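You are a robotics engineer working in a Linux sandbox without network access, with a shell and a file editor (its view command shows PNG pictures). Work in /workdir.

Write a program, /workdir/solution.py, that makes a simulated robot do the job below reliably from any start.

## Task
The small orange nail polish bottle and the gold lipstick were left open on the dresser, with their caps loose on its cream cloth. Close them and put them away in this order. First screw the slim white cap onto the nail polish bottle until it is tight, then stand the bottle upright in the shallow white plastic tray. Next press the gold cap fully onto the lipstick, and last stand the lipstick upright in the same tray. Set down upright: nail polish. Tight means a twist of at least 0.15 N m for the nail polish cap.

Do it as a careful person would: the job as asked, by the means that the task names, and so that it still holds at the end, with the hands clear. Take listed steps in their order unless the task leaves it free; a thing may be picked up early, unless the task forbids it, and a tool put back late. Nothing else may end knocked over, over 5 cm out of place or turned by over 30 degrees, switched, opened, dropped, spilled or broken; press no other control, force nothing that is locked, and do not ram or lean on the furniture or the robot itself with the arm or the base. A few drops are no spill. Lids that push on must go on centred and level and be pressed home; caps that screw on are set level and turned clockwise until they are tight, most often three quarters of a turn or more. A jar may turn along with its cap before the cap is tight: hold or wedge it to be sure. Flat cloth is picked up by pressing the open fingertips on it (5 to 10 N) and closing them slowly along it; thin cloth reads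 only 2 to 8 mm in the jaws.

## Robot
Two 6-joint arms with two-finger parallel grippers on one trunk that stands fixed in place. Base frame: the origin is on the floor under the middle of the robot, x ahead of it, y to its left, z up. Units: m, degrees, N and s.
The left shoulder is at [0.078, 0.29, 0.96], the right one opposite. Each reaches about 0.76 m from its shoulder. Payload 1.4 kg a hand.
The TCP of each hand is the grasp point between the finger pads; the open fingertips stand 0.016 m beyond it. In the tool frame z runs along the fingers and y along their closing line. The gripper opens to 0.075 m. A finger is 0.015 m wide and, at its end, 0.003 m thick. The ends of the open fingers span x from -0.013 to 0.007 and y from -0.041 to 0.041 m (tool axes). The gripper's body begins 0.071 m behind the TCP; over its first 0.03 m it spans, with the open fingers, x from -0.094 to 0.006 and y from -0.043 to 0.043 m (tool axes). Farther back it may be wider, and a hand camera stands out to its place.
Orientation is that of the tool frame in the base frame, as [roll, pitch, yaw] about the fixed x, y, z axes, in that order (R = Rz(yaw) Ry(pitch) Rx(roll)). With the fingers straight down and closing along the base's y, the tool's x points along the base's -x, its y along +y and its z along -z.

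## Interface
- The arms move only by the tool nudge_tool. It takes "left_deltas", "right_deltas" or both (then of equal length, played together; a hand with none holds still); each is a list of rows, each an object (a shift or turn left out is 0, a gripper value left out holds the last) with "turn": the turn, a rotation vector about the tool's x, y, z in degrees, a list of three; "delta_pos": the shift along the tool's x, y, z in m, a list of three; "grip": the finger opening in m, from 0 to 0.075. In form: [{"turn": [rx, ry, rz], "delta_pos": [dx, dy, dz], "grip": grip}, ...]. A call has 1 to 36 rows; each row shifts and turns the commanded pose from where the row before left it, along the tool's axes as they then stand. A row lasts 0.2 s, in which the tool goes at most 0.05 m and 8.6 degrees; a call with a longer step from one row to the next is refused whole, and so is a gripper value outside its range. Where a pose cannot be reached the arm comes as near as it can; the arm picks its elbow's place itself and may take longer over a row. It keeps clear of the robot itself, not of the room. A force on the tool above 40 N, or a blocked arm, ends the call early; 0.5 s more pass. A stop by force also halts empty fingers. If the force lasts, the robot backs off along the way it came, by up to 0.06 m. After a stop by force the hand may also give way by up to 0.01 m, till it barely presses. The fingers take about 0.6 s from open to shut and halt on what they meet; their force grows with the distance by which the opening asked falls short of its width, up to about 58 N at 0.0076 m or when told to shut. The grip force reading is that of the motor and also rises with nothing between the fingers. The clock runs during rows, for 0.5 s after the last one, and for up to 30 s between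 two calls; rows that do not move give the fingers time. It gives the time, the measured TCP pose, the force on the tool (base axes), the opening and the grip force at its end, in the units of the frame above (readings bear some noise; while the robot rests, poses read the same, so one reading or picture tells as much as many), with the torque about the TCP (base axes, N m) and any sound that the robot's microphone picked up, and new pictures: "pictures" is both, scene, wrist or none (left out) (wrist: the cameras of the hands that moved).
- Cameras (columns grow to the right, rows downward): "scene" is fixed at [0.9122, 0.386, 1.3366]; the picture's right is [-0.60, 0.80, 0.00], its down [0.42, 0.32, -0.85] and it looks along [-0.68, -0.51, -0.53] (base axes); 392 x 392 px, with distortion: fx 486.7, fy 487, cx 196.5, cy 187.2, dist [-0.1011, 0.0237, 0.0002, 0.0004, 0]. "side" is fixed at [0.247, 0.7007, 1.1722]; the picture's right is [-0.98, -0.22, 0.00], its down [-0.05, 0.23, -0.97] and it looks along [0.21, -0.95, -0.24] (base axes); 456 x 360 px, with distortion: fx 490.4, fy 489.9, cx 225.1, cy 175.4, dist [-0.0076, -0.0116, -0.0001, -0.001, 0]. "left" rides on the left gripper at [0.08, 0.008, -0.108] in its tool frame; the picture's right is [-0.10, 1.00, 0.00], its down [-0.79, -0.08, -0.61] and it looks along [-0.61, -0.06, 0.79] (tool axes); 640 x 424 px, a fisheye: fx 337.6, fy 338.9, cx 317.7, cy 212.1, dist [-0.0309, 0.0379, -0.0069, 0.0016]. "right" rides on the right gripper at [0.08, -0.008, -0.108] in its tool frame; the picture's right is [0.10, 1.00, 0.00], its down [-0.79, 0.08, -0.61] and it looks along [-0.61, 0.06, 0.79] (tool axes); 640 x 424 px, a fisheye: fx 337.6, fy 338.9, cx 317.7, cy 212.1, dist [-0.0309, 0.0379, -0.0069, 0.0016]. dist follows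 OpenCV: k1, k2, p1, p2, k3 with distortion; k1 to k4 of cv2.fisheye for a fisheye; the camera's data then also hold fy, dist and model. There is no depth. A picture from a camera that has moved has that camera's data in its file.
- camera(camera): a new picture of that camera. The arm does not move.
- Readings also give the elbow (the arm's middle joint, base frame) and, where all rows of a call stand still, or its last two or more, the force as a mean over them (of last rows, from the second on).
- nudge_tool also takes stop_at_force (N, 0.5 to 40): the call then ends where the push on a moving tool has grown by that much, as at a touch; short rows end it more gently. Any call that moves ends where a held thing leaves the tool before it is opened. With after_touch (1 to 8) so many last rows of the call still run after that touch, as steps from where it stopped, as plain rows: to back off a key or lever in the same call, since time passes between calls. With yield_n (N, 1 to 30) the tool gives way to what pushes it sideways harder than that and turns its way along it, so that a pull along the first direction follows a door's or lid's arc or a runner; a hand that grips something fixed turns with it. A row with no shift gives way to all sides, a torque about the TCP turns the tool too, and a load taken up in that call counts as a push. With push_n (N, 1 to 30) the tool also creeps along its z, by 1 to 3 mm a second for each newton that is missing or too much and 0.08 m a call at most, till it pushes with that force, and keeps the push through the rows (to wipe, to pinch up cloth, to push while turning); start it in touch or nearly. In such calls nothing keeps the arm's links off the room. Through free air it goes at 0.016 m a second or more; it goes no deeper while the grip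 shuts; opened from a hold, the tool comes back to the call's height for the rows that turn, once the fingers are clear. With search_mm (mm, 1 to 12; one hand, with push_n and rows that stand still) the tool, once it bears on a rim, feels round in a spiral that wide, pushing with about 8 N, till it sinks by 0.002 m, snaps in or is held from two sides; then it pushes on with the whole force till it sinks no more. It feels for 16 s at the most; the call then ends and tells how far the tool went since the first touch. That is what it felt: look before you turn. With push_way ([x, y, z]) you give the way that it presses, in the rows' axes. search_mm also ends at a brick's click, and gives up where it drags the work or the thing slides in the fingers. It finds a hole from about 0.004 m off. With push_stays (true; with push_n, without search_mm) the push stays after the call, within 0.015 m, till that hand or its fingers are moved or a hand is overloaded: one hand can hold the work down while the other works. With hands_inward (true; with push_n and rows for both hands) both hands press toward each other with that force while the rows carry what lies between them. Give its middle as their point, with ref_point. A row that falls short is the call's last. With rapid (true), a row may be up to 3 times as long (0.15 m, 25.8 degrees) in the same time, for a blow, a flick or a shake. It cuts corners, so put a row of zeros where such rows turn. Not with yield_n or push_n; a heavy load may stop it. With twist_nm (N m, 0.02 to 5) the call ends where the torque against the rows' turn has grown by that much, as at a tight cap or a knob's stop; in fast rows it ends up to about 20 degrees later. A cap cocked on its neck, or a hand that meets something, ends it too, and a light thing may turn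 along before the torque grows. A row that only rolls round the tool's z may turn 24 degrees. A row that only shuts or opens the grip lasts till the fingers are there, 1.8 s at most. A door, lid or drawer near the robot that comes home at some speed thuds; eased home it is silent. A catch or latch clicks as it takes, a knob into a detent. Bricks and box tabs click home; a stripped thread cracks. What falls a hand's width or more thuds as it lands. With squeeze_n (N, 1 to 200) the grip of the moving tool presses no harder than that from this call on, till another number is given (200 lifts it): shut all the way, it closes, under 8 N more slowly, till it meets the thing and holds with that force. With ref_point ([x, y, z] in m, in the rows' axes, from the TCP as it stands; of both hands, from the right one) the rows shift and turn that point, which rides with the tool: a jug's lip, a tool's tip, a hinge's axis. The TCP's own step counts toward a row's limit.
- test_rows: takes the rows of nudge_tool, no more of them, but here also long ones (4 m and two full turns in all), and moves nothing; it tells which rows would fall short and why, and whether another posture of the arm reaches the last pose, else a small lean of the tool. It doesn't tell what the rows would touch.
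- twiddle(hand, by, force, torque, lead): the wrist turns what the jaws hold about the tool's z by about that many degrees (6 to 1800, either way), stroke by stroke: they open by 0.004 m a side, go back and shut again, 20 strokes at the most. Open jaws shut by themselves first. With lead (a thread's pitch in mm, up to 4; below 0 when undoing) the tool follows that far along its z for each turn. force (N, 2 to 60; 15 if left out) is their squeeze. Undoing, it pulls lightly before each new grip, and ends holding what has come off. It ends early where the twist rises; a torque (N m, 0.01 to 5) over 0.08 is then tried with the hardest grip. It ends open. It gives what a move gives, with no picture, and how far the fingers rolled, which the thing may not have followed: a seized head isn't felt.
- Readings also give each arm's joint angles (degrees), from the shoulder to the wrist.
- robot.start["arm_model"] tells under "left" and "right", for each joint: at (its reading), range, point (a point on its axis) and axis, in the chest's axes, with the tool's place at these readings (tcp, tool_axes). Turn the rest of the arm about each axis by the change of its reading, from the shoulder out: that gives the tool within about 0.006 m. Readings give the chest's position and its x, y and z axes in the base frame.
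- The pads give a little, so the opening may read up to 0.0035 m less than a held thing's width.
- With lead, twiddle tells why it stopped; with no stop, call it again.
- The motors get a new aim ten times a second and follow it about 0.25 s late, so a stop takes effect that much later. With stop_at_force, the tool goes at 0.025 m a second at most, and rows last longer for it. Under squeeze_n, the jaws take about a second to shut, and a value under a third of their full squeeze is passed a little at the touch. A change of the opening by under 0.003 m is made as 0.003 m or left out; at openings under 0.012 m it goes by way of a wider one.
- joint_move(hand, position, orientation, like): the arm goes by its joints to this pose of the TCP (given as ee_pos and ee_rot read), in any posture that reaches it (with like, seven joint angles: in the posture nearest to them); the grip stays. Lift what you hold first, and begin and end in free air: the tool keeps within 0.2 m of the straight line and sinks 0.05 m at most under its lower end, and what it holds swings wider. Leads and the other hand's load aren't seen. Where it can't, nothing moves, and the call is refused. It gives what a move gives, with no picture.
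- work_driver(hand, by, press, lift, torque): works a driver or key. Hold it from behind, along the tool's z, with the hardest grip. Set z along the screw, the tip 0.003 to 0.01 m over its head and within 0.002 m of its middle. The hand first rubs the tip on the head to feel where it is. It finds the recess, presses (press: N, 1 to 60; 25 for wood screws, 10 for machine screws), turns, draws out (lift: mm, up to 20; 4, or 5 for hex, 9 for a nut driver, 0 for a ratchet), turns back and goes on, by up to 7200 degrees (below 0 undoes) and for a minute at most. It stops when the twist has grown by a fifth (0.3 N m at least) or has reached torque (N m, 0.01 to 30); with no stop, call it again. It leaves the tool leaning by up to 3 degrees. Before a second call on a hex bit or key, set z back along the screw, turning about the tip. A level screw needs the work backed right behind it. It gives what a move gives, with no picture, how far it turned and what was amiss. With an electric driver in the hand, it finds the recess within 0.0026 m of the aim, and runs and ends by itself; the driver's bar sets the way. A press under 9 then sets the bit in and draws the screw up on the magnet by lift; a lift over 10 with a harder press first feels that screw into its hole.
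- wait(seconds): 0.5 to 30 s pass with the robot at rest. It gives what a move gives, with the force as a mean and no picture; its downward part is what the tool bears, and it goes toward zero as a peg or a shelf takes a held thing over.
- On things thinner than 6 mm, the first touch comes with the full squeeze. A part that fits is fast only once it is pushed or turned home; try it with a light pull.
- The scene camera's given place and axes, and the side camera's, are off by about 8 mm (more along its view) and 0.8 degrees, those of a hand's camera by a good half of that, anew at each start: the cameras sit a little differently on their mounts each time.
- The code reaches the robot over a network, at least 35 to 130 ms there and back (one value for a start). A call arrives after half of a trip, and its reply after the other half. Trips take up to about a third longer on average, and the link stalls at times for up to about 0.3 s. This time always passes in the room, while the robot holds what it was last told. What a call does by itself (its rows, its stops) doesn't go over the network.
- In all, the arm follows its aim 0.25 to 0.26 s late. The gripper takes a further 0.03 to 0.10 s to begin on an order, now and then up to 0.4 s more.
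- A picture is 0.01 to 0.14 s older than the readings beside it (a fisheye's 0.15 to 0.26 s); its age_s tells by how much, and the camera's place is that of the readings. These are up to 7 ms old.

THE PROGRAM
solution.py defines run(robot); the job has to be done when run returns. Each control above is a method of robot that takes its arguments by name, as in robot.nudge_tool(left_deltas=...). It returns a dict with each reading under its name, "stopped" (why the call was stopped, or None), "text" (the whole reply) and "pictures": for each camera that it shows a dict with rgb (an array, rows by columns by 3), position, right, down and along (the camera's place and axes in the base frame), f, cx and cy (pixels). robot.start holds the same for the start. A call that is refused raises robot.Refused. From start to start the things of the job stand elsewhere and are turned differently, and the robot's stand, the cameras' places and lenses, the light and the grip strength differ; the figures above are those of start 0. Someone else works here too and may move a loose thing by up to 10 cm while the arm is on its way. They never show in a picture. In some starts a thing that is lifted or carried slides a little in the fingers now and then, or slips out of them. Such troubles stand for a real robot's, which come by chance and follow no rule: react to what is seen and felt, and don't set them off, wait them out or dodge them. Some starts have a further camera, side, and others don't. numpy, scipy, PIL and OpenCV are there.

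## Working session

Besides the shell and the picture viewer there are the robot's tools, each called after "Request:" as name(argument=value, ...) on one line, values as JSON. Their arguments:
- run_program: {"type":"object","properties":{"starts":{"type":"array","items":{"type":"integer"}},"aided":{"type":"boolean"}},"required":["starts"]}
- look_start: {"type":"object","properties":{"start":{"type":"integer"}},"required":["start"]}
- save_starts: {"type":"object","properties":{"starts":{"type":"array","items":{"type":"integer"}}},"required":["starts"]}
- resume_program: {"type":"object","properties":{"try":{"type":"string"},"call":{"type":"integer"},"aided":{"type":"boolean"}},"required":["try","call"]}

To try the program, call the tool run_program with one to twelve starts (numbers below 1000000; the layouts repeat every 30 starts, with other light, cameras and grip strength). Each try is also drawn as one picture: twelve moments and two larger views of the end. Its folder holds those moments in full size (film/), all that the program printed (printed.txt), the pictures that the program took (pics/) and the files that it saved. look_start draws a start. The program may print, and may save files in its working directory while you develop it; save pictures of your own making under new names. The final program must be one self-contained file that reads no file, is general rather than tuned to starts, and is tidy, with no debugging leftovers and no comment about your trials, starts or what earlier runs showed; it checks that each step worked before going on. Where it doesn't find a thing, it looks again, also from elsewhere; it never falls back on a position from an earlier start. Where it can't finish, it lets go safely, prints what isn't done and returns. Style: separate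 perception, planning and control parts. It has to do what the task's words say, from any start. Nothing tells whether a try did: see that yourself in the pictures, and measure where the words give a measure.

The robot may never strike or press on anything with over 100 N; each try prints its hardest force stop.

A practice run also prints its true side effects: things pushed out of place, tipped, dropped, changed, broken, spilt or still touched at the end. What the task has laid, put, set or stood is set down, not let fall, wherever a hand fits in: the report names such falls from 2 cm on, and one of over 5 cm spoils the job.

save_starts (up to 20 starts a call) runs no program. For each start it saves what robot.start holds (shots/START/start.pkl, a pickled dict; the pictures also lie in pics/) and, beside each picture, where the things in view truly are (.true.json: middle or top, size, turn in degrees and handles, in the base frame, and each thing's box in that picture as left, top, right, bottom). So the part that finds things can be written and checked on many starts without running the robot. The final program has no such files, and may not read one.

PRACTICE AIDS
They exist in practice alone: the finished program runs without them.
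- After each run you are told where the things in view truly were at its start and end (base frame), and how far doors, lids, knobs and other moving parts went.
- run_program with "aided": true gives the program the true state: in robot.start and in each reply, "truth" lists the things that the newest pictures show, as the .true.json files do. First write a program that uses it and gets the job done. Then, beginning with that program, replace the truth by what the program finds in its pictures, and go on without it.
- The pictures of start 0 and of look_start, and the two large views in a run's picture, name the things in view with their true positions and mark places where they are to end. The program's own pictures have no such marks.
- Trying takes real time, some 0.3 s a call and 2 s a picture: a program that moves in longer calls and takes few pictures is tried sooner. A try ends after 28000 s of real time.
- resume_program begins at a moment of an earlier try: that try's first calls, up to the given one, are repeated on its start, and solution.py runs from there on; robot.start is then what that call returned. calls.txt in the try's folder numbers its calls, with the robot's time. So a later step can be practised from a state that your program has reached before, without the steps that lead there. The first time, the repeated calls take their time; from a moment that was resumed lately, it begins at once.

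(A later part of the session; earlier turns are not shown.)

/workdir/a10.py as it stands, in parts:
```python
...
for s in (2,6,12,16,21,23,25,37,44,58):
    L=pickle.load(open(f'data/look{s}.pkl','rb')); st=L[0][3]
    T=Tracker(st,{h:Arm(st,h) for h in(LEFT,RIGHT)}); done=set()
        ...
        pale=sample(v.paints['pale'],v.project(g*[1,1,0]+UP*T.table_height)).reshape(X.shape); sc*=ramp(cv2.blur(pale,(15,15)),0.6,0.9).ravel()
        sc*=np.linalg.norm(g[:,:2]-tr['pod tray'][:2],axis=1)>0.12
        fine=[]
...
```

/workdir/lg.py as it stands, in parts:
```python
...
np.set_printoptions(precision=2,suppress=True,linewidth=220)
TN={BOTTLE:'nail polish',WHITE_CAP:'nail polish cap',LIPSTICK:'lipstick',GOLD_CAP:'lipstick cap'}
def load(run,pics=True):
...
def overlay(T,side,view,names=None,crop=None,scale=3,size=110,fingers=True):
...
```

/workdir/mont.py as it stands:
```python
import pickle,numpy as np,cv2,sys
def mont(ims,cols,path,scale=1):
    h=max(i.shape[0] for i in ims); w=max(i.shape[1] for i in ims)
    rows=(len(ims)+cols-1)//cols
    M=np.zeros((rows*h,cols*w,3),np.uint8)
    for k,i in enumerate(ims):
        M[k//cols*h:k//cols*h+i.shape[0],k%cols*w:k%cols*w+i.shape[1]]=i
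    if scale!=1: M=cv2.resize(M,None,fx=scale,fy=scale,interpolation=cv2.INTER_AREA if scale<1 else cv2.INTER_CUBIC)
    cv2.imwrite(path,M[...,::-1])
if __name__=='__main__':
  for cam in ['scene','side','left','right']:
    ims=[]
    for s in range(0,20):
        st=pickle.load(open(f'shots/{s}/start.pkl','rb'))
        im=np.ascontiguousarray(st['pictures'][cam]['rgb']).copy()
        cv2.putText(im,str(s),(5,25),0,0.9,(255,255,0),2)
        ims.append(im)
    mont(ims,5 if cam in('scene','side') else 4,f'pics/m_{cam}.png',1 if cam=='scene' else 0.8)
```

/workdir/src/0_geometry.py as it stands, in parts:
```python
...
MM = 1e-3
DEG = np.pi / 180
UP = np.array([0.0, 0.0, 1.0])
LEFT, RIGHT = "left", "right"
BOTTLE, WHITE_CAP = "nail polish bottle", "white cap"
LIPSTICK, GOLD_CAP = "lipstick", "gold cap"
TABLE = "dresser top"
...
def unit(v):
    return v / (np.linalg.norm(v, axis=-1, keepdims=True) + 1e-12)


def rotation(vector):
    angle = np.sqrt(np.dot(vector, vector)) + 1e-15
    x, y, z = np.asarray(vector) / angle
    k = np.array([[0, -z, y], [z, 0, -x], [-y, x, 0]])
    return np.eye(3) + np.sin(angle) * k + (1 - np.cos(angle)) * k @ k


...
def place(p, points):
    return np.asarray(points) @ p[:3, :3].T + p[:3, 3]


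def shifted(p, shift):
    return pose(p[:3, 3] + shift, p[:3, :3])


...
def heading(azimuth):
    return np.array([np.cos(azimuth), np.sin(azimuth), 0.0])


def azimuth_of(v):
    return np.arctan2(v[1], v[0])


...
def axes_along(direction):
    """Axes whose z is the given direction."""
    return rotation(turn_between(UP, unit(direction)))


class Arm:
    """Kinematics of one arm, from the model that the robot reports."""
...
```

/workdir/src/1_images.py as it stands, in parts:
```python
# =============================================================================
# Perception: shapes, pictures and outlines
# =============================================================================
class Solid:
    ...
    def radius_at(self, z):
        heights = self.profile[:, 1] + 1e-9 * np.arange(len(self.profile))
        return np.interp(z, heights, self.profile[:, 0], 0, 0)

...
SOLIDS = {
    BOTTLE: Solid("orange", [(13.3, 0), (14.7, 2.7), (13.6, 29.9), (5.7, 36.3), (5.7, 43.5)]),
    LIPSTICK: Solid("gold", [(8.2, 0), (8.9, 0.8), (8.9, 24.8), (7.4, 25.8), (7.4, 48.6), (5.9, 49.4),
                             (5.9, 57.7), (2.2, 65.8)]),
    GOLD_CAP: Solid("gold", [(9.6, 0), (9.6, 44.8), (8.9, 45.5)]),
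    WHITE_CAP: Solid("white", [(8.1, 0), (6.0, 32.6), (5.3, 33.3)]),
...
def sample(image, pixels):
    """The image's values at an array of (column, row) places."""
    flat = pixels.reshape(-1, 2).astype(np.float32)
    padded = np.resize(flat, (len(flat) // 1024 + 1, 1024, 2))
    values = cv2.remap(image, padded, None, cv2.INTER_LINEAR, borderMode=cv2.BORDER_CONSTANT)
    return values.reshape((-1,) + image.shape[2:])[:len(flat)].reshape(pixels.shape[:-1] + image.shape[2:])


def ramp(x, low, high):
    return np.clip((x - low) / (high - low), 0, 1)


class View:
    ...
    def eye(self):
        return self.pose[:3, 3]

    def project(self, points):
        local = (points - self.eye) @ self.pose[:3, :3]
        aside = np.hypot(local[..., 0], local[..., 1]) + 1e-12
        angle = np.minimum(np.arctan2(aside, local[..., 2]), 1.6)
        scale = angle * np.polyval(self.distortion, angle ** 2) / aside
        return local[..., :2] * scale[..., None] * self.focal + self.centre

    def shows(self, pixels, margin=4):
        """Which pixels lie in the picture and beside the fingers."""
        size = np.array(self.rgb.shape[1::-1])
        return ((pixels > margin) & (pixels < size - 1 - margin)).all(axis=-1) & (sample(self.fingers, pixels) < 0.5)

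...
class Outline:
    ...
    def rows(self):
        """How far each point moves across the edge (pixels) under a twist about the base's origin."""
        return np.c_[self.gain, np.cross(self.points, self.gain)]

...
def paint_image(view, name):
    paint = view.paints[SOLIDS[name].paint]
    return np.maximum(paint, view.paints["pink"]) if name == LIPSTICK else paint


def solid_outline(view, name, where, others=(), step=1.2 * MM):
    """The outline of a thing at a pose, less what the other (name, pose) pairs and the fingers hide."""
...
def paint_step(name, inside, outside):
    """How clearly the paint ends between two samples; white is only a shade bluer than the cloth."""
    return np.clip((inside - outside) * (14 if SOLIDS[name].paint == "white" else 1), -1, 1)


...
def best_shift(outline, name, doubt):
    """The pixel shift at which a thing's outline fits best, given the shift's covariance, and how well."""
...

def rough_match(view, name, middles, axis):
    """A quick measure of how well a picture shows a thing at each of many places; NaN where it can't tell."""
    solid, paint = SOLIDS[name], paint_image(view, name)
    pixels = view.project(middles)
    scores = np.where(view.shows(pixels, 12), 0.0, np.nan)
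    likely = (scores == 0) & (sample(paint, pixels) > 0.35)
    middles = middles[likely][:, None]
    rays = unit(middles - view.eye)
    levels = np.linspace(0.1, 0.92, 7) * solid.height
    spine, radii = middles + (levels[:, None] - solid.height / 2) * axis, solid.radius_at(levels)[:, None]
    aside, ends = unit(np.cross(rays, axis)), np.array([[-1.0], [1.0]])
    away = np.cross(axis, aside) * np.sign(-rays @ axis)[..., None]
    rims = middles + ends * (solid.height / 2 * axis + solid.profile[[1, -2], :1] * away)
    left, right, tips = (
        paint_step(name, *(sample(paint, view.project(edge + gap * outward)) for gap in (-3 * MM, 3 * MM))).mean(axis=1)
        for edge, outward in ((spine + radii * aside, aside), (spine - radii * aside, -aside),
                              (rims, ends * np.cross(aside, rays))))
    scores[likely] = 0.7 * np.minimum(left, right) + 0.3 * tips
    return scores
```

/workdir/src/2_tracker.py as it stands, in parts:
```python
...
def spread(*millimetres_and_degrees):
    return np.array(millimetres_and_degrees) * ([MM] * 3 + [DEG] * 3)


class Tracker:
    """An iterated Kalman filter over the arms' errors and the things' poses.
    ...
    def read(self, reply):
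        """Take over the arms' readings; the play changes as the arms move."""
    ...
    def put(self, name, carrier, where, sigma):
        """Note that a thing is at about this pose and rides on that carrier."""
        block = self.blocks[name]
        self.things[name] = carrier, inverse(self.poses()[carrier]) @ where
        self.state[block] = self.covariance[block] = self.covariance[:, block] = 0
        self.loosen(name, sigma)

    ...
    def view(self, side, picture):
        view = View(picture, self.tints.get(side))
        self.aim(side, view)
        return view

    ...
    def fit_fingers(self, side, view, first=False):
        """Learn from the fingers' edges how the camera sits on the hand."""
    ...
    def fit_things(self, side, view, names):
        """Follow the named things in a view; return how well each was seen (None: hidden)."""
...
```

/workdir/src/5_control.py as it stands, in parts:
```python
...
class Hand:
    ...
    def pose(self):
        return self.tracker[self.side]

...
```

View /workdir/pics/a.png

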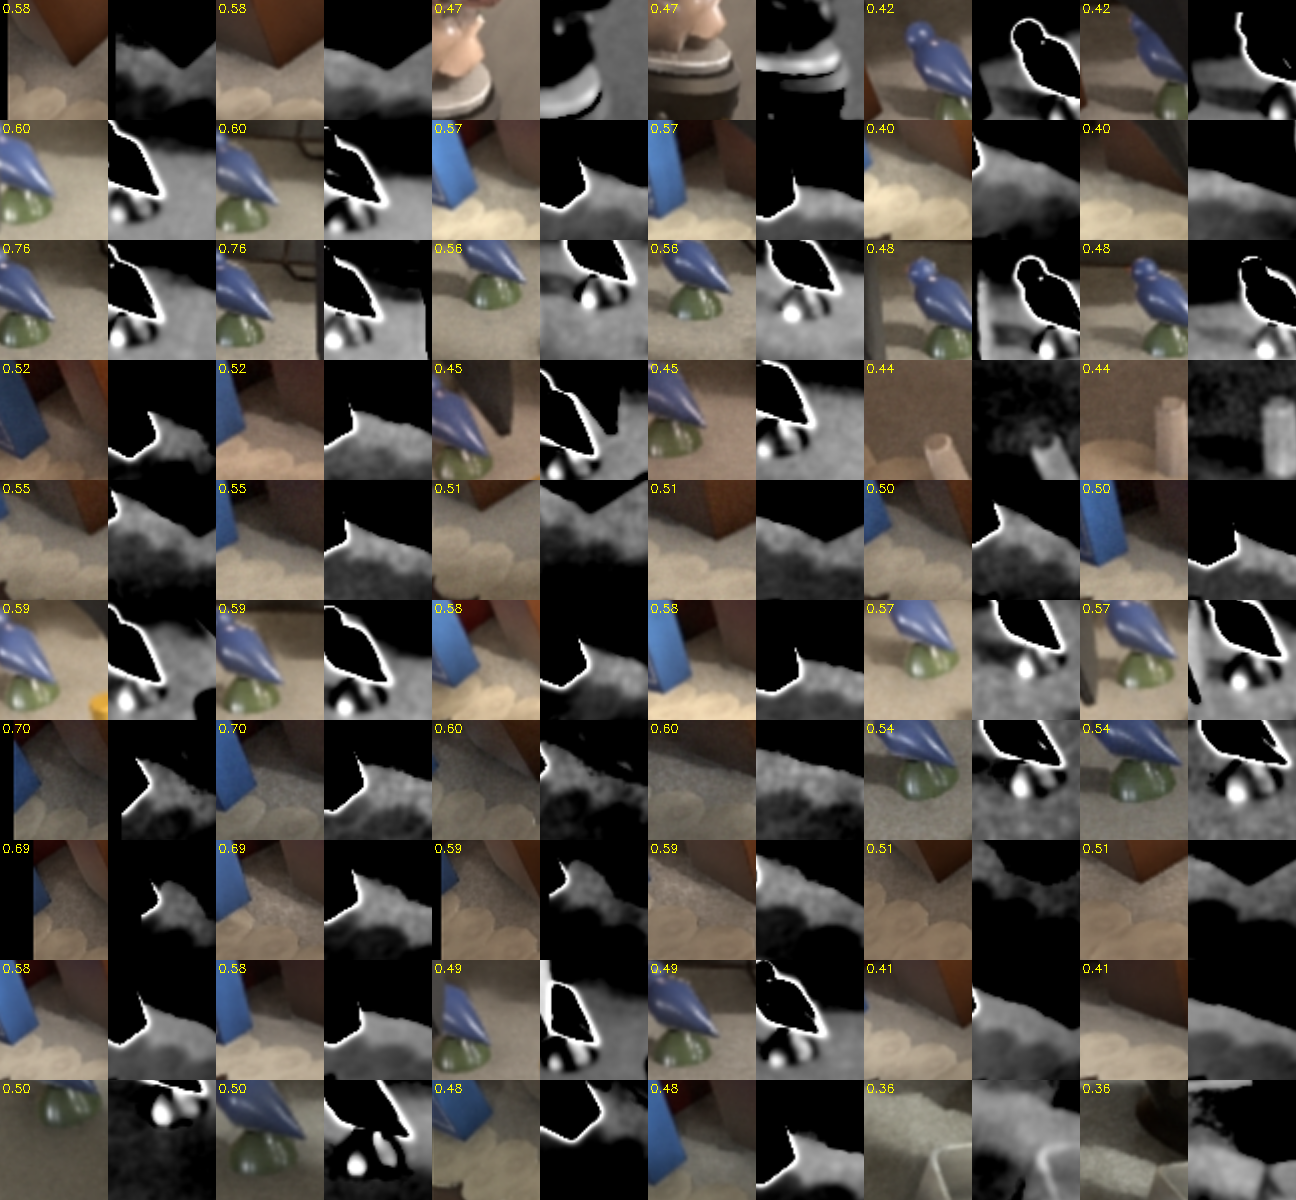

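```bash
cd /workdir && python3 - <<'EOF'
s=open('src/1_images.py').read()
s=s[:s.index("def rough_match(")].rstrip()+"\n\n\n"
open('src/1_images.py','w').write(s)
EOF
cat > src/3_finding.py <<'EOF'
# =============================================================================
# Perception: finding the things, the tray and the dresser's front edge
# =============================================================================

TRAY_SIZE, TRAY_FLOOR = np.array([0.168, 0.108, 0.035]), 0.004
WORKSPACE = pose([0.54, 0.0, 0.0])


def grid(frame, half, step):
    """Points of a square in a frame's x-y plane; x grows along the rows."""
    x, y = np.meshgrid(*[np.arange(-round(half / step), round(half / step) + 1) * step] * 2)
    return place(frame, np.stack([x, y, 0 * x], axis=-1))


def rough_match(view, name, middles, axis):
    """A quick measure of how well a picture shows a thing at each of many places."""
    solid, paint = SOLIDS[name], paint_image(view, name)
    pixels = view.project(middles)
    likely = view.shows(pixels) & (sample(paint, pixels) > 0.35)
    middles = middles[likely][:, None]
    rays = unit(middles - view.eye)
    levels = np.linspace(0.1, 0.92, 7) * solid.height
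    spine, radii = middles + (levels[:, None] - solid.height / 2) * axis, solid.radius_at(levels)[:, None]
    aside, ends = unit(np.cross(rays, axis)), np.array([[-1.0], [1.0]])
    away = np.cross(axis, aside) * np.sign(-rays @ axis)[..., None]
    rims = middles + ends * (solid.height / 2 * axis + solid.profile[[1, -2], :1] * away)
    steps, pale = [], []
    for edge, outward in ((spine + radii * aside, aside), (spine - radii * aside, -aside),
                          (rims, ends * np.cross(aside, rays))):
        pixels = view.project(np.array([edge - 3 * MM * outward, edge + 3 * MM * outward]))
        steps.append(paint_step(name, *sample(paint, pixels)).mean(axis=1))
        pale.append(sample(view.paints["pale"], pixels).min(axis=0).mean(axis=1))
    scores = np.zeros(likely.shape, np.float32)
    scores[likely] = 0.7 * np.minimum(steps[0], steps[1]) + 0.3 * steps[2]
    if solid.paint == "white":
        scores[likely] *= ramp(np.mean(pale, axis=0), 0.65, 0.95)
    return scores


def search(views, name, height, axes, allowed):
    """The pose at which several views show a thing best, with its middle at this height, and how well.

    allowed(points) tells which places come into question.
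    """
    solid, middles, peaks = SOLIDS[name], grid(shifted(WORKSPACE, UP * height), 0.33, 3 * MM), []
    free = allowed(middles)
    for axis in axes:
        scores = [rough_match(view, name, middles, axis) for view in views]
        total = free * (sum(cv2.dilate(score, np.ones((3, 3))) for score in scores) + 0.2 * sum(scores))
        tops = (total == cv2.dilate(total, np.ones((9, 9)))) & (total > 0.3)
        peaks += [(score, middle, axis) for score, middle in zip(total[tops], middles[tops])]
    best = None, 0
    for _, middle, axis in sorted(peaks, key=lambda peak: -peak[0])[:8]:
        where = pose(middle - axis * solid.height / 2, axes_along(axis))
        outlines = [solid_outline(view, name, where, step=2 * MM) for view in views]
        matches = [best_shift(outline, name, 3 * np.eye(2))[1] for outline, share in outlines if share > 0.75]
        if len(matches) >= min(2, len(views)):
            near = grid(pose(middle), 4 * MM, 2 * MM)
            rough = sorted(rough_match(view, name, near, axis).max() for view in views)[-len(matches):]
            best = max(best, (where, np.mean(matches + rough)), key=lambda entry: entry[1])
    return best


def rolled(image, rows, columns):
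    """The image with each pixel replaced by the one so many rows and columns on."""
    return np.roll(image, (-rows, -columns), (0, 1))


def find_tray(view, table_height):
    """The pose of the tray's foot (x along its length), from its bright rim, and how well that shows."""
    step, half, best = 2 * MM, 0.36, (None, 0)
    centre = shifted(WORKSPACE, [-0.06, -0.04, table_height + TRAY_SIZE[2]])
    pixels = view.project(grid(centre, half, step))
    layers = np.dstack([np.log(sample(view.rgb, pixels).sum(axis=-1) + 30), sample(view.paints["pale"], pixels),
                        view.shows(pixels, 8)]).astype(np.float32)
    size = len(layers)
    length, width = np.round(TRAY_SIZE[:2] / 2 / step).astype(int)
    for yaw in np.arange(0, 180, 2.5):
        turn = cv2.getRotationMatrix2D((size // 2, size // 2), yaw, 1)
        light, pale, shown = cv2.split(cv2.warpAffine(layers, turn, (size, size)))
        sides = []
        for down, right in ((1, 0), (-1, 0), (0, 1), (0, -1)):
            drop = (light - 0.7 * rolled(light, 2 * down, 2 * right) - 0.3 * rolled(light, -2 * down, -2 * right))
            rim = np.where(shown > 0.9, pale * ramp(drop, 0.02, 0.15), np.float32(0.3))
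            rim = cv2.dilate(rim, np.ones((3, 1) if down else (1, 3)))
            rim = cv2.blur(rim, (2 * length - 7, 1) if down else (1, 2 * width - 7), borderType=cv2.BORDER_CONSTANT)
            sides.append(rolled(rim, down * width, right * length))
        floor = cv2.blur(np.maximum(pale, 1 - shown), (2 * length - 3, 2 * width - 3))
        score = cv2.blur(np.maximum(np.prod(sides, axis=0), 0) ** 0.25 * floor, (3, 3))
        row, column = np.unravel_index(score.argmax(), score.shape)
        if score[row, column] > best[1]:
            frame = centre @ pose(-UP * TRAY_SIZE[2], rotation(UP * yaw * DEG))
            best = frame @ pose([(column - size // 2) * step, (row - size // 2) * step, 0]), score[row, column]
    return best


def find_hem(view, near):
    """A frame on the cloth's hem that faces the robot (x points onto the cloth), and how well the hem shows."""
    step, half, best = 4 * MM, 0.24, (None, 0)
    for azimuth in azimuth_of(near) + np.arange(-74, 75, 2) * DEG:
        frame = pose(near, rotation(UP * azimuth))
        pixels = view.project(grid(frame, half, step))
        pale, shown = sample(view.paints["pale"], pixels), view.shows(pixels)
        hem = ((pale[:, 4:] - pale[:, :-4]) * shown[:, 4:] * shown[:, :-4]).mean(axis=0)[:len(pale) // 2]
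        if hem.max() > best[1]:
            best = frame @ pose([(hem.argmax() + 2) * step - half, 0, 0]), hem.max()
    return best


EOF
cat > a9.py <<'EOF'
from lg import *
import time
for s in (2,6,12,16,21,23,25,37,44,58):
    L=pickle.load(open(f'data/look{s}.pkl','rb')); st=L[0][3]
    T=Tracker(st,{h:Arm(st,h) for h in(LEFT,RIGHT)}); done=set()
    TR={t['name']:t for l in L for t in l[3].get('truth',[]) if 'centre' in t}; tr={k:np.array(t['centre']) for k,t in TR.items()}; out=[]; o2=[]; o3=[]; V=[]
    nrm=heading(TR['lace runner']['yaw']*DEG)
    for n,name,kw,o in L[1:]:
        if name!='camera': T.read(o); continue
        (h,p),=o['pictures'].items(); v=T.view(h,p); T.tints.setdefault(h,v.tint); T.fit_fingers(h,v,h not in done); done.add(h)
        m=T.fit_things(h,v,list(T.things)); V.append(v)
        def free(P): return np.all([np.linalg.norm(P[...,:2]-T[k][:2,3],axis=-1)>0.02 for k in T.things]+[P[...,0]>0],axis=0)
        for nm in (GOLD_CAP,LIPSTICK,BOTTLE):
            if nm not in T.things:
                w,sc=search([v],nm,T.table_height+SOLIDS[nm].height/2,[UP],free)
                out.append('%s %.2f %.0f'%(nm[:3],sc,-1 if w is None else np.linalg.norm(w[:2,3]-tr[TN[nm]][:2])*1e3))
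                if sc>0.72: T.put(nm,TABLE,w,T.STANDING); T.fit_things(h,v,[nm])
        d=np.mean([T[k][:2,3]-tr[TN[k]][:2] for k in T.things],0)
        t,sc=find_tray(v,T.table_height); o2.append('%.2f %.0fmm %.0f'%(sc,np.linalg.norm(t[:2,3]-d-tr['pod tray'][:2])*1e3,(azimuth_of(t[:3,0])/DEG-TR['pod tray']['yaw']+90)%180-90))
        t,sc=find_hem(v,T[GOLD_CAP][:3,3]*0.5+T[LIPSTICK][:3,3]*0.5); o3.append('%.2f %.0fmm %.0f'%(sc,(t[:2,3]-d-tr['nail polish cap'][:2])@nrm[:2]*1e3,azimuth_of(t[:3,0])/DEG-TR['lace runner']['yaw']))
        if len(V)>1:
            w0=tr[TN[WHITE_CAP]][:2]+d
            w,sc=search(V[-3:],WHITE_CAP,T.table_height+0.0167,[UP],free); w2,sc2=search(V[-3:],WHITE_CAP,T.table_height+0.0167,[UP],lambda P:free(P)&(np.linalg.norm(P[...,:2]-w0,axis=-1)>0.05))
            out.append('| %.2f %.0f (%.2f)'%(sc,np.linalg.norm(w[:2,3]-w0)*1e3,sc2))
    print(s,' '.join(out)); print('    tray',' | '.join(o2)); print('    hem',' | '.join(o3))
EOF
time python3 a9.py
```

```text
2 gol 0.97 18 lip 0.96 7 nai 0.78 6 | 0.93 6 (0.58) | 0.94 5 (0.47) | 0.94 4 (0.45) | 0.92 3 (0.40) | 0.91 7 (0.48)
    tray 0.93 7mm 2 | 0.65 8mm 2 | 0.77 4mm -1 | 0.88 3mm -1 | 0.67 3mm -1 | 0.88 5mm 2
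    hem 0.27 -36mm 3 | 0.88 -40mm 1 | 0.45 -44mm -1 | 0.30 118mm 105 | 0.80 -40mm 1 | 0.81 -48mm 1
6 gol 0.99 24 lip 0.93 21 nai 0.79 18 | 0.97 10 (0.40) | 0.96 5 (0.34) | 0.97 3 (0.31) | 0.95 5 (0.33) | 0.93 3 (0.37)
    tray 0.63 8mm -0 | 0.51 5mm -0 | 0.62 6mm -0 | 0.85 7mm -0 | 0.46 5mm -0 | 0.66 4mm -0
    hem 0.92 -44mm 0 | 0.78 -41mm -1 | 0.90 -41mm 1 | 0.88 -41mm 1 | 0.70 -46mm 1 | 0.82 -42mm -1
12 gol 0.97 159 lip 0.77 30 nai 0.76 25 | 0.88 55 (0.88) | 0.75 58 (0.75) | 0.91 57 (0.91) | 0.89 50 (0.89) | 0.89 46 (0.91)
    tray 0.60 79mm 88 | 0.47 81mm -90 | 0.59 46mm 0 | 0.81 44mm 0 | 0.51 44mm -2 | 0.59 47mm 0
    hem 0.86 -63mm 1 | 0.62 -59mm -0 | 0.76 -52mm -0 | 0.85 -52mm -0 | 0.64 -101mm 0 | 0.82 -49mm -1
16 gol 1.00 18 lip 0.97 12 nai 0.79 11 | 0.95 1 (0.45) | 0.95 2 (0.45) | 0.97 4 (0.39) | 0.94 2 (0.45) | 0.91 4 (0.44)
    tray 0.53 7mm 0 | 0.44 7mm 2 | 0.49 40mm -88 | 0.77 6mm 0 | 0.42 3mm 0 | 0.69 5mm 0
    hem 0.38 -41mm -0 | 0.84 -40mm -0 | 0.47 -41mm 0 | 0.28 124mm 102 | 0.70 -41mm 0 | 0.85 -45mm -0
21 gol 0.93 18 lip 0.92 18 nai 0.78 16 | 0.68 27 (0.46) | 0.48 4 (0.42) | 0.62 9 (0.47) | 0.49 22 (0.45) | 0.67 13 (0.44)
    tray 0.51 15mm 7 | 0.65 39mm 2 | 0.43 388mm 54 | 0.63 258mm 80 | 0.46 24mm 2 | 0.81 16mm -0
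    hem 0.45 -37mm 2 | 0.90 -16mm 0 | 0.59 -31mm 2 | 0.30 97mm -28 | 0.92 -38mm 1 | 0.94 -50mm -2
23 gol 0.99 27 lip 0.92 12 nai 0.93 9 | 0.88 2 (0.46) | 0.80 8 (0.49) | 0.82 8 (0.41) | 0.74 7 (0.54) | 0.80 3 (0.54)
    tray 0.81 9mm 2 | 0.52 9mm 2 | 0.61 5mm 2 | 0.83 4mm -1 | 0.58 6mm 2 | 0.71 5mm 2
    hem 0.99 -43mm 2 | 0.94 -40mm 2 | 0.70 -40mm 2 | 0.28 -36mm -0 | 0.82 -40mm 2 | 0.90 -48mm -0
25 gol 1.00 8 lip 0.97 4 nai 0.88 5 | 0.94 1 (0.50) | 0.94 2 (0.59) | 0.96 2 (0.62) | 0.95 2 (0.54) | 0.95 6 (0.55)
    tray 0.84 5mm 0 | 0.52 1mm 0 | 0.56 40mm -90 | 0.94 3mm 0 | 0.57 2mm 0 | 0.71 4mm 0
    hem 0.23 50mm 65 | 0.73 -41mm -1 | 0.32 94mm 87 | 0.29 104mm 93 | 0.53 54mm 45 | 0.86 -41mm 1
37 gol 0.99 6 lip 0.96 10 nai 0.00 -1 nai 0.91 8 | 0.98 2 (0.39) | 0.97 2 (0.53) | 0.96 5 (0.51) | 0.89 5 (0.48) | 0.89 1 (0.33)
    tray 0.61 4mm -0 | 0.50 3mm 2 | 0.49 2mm -0 | 0.71 3mm -0 | 0.48 260mm -78 | 0.72 2mm -0
    hem 0.21 46mm 71 | 0.39 70mm 61 | 0.32 -35mm 1 | 0.25 111mm 101 | 0.67 58mm 55 | 0.56 -43mm -1
44 gol 0.99 21 lip 0.98 6 nai 0.78 6 | 0.92 2 (0.31) | 0.93 4 (0.25) | 0.94 6 (0.32) | 0.83 7 (0.39) | 0.83 2 (0.44)
    tray 0.74 9mm 1 | 0.49 14mm 4 | 0.61 6mm 1 | 0.89 5mm -2 | 0.54 3mm -2 | 0.69 10mm -4
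    hem 0.53 -35mm 2 | 0.83 -46mm -1 | 0.55 -38mm 1 | 0.50 -38mm -1 | 0.75 -42mm 1 | 0.95 -38mm -3
58 gol 0.93 14 lip 0.97 1 nai 0.79 11 | 0.83 7 (0.32) | 0.84 4 (0.32) | 0.82 2 (0.32) | 0.82 5 (0.42) | 0.80 5 (0.47)
    tray 0.55 4mm 0 | 0.42 265mm 3 | 0.47 5mm 3 | 0.87 5mm 0 | 0.47 4mm 0 | 0.69 5mm 0
    hem 0.24 107mm 86 | 0.57 -37mm 2 | 0.36 121mm 98 | 0.28 120mm 99 | 0.38 88mm 51 | 0.94 -45mm 3
real	0m51.841s
user	0m55.068s
sys	0m1.867s
```

```bash
cd /workdir && cat > a10.py <<'EOF'
from lg import *
from mont import mont
ims=[]
for s in (2,6,12,16,21,23,25,37,44,58):
    L=pickle.load(open(f'data/look{s}.pkl','rb')); st=L[0][3]
    T=Tracker(st,{h:Arm(st,h) for h in(LEFT,RIGHT)}); done=set()
    TR={t['name']:t for l in L for t in l[3].get('truth',[]) if 'centre' in t}; tr={k:np.array(t['centre']) for k,t in TR.items()}
    for n,name,kw,o in L[1:]:
        if name!='camera': T.read(o); continue
        (h,p),=o['pictures'].items(); v=T.view(h,p); T.tints.setdefault(h,v.tint); T.fit_fingers(h,v,h not in done); done.add(h)
        m=T.fit_things(h,v,list(T.things))
        for nm in (GOLD_CAP,LIPSTICK,BOTTLE):
            if nm not in T.things:
                if s==12 and nm==GOLD_CAP: w,sc=search([v],nm,T.table_height+SOLIDS[nm].height/2,[UP],lambda P:P[...,0]>0); print(w[:3,3],tr['lipstick'],v.project(w[:3,3]))
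                w,sc=search([v],nm,T.table_height+SOLIDS[nm].height/2,[UP],lambda P:np.linalg.norm(P[...,:2]-tr[TN[nm]][:2],axis=-1)<0.05)
                if sc>0.6: T.put(nm,TABLE,w,T.STANDING); T.fit_things(h,v,[nm])
        if s==21 or n==10: print(s,n,np.array([x or 0 for x in m.values()]),'%.3f'%T.table_height,'J',T.state[T.blocks[h,'joints']]/DEG,'mount',(T.state[T.blocks[h,'mount']]/spread(1,1,1,1,1,1)).round(1),'play',(T.state[T.blocks[h,'play']]/spread(1,1,1,1,1,1)).round(1))
        if s==21 and n in(2,4) or s==12 and n==2: ims.append(overlay(T,h,v,crop=(320,200),scale=1,size=440))
mont(ims,3,'pics/a.png')
EOF
python3 a10.py | sed 's/  */ /g'
```

```text
2 10 [0.9 0.93 0.99] 0.799 J [-0.1 -0.13 0.67 2.11 0.18 -2.08] mount [ 2.6 -1.3 -1.2 0. -0.3 -0.1] play [-0.8 0.8 -0.2 -0. -0.1 -0. ]
6 10 [0.79 0.92 0.94] 0.794 J [ 0.05 0.64 0.18 1.26 -0.24 0.91] mount [ 1.7 2.8 -5.5 0.1 -0.1 -0.2] play [-0.1 1.6 0.3 -0. 0.1 -0.1]
[ 0.6 -0.18 0.8 ] [ 0.57 -0.14 0.83] [188.16 161.14]
12 10 [0.85 0.89 0.79] 0.795 J [-0.17 0.19 1.06 2.48 -0.41 -0.04] mount [ 5.6 0.4 -9.7 0.1 0.1 0.2] play [-0.7 0.4 -0.2 -0. -0.1 -0.1]
16 10 [0.84 0.93 0.96] 0.794 J [ 0.11 0.35 0.13 0.92 0.54 -0.94] mount [-0.6 -2.3 -2.1 0.1 -0.2 0.1] play [0.1 1.6 0.3 0. 0.2 0. ]
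21 2 [] 0.796 J [-0.07 -1.22 -0.69 -0.78 -1.27 4.07] mount [ 3.2 -0.7 9.1 -0. 0.1 0.3] play [ 0.1 0.1 -0. 0. -0. -0. ]
21 4 [0.95 0.78 0.54] 0.758 J [-0.15 2.47 -1.24 -3.02 -0.77 3.1 ] mount [ 3.5 -2.1 7.9 0. -0. 0.4] play [0.6 1.3 0.2 0. 0.2 0.1]
21 6 [0.1 0.53 0.87] 0.760 J [-0.21 2.37 -0.08 -3.91 -1.23 3.5 ] mount [ 3.2 -1.8 8.2 -0. 0.1 0.3] play [2.1 1.9 1. 0.1 0.4 0.1]
21 8 [0.33 0.91 0.93] 0.758 J [-0.03 3.04 0.34 -3.76 -1.47 4.01] mount [ 3.2 -1.1 8.9 -0. 0.1 0.4] play [2.4 1.8 0.6 0.4 0.4 0.4]
21 10 [0.89 0.37 0.96] 0.749 J [-0.17 4.75 -0.71 -4.27 -1.99 3.1 ] mount [ 3.2 -1.4 8.7 0. 0.1 0.4] play [ 2. 3. -0.3 -0. 0.3 0.2]
21 12 [0.89 0. 0.99] 0.768 J [ 0.6 1.83 3.92 -1.86 0.89 -1.9 ] mount [ 0.2 0.8 -2.2 0. 0.3 0. ] play [ 0.6 0.2 0.6 -0. -0.1 -0.1]
23 10 [0.94 0.89 0.98] 0.796 J [-0.05 0.21 0.45 1.61 -0.61 -0.62] mount [-1.7 -1.3 -7.4 -0.1 0.1 0.4] play [-0.5 1.1 -0. -0. -0.1 -0.1]
25 10 [0.96 0.94 0.98] 0.798 J [ 0.03 -0.54 0.98 -0.54 0.69 -1.44] mount [-2.3 -3.3 -3.1 0.1 -0.1 0.2] play [-0.3 0. -0.1 -0. -0.1 -0.1]
37 10 [0.88 0.9 0.99] 0.805 J [-0.06 -1.29 0.85 -0.13 -1.66 1.66] mount [-0.2 0.1 2.1 0. -0.1 -0.1] play [-0.3 0.1 -0.5 0.1 -0.2 -0.1]
44 10 [0.88 0.89 0.96] 0.799 J [-0.24 -0.18 -0.29 -1.6 -0.44 -0.07] mount [-3.8 1.6 10.5 -0.5 -0.1 -0.1] play [-0.3 1.4 -0.2 0.1 0.1 -0.1]
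58 10 [0.86 0.93 0.99] 0.793 J [-0.02 0.07 1.28 0.28 1.55 0.03] mount [-0.6 -4.6 2.8 0.2 -0.1 0.4] play [-0. 0.6 -0.5 0. -0.1 -0.1]
```

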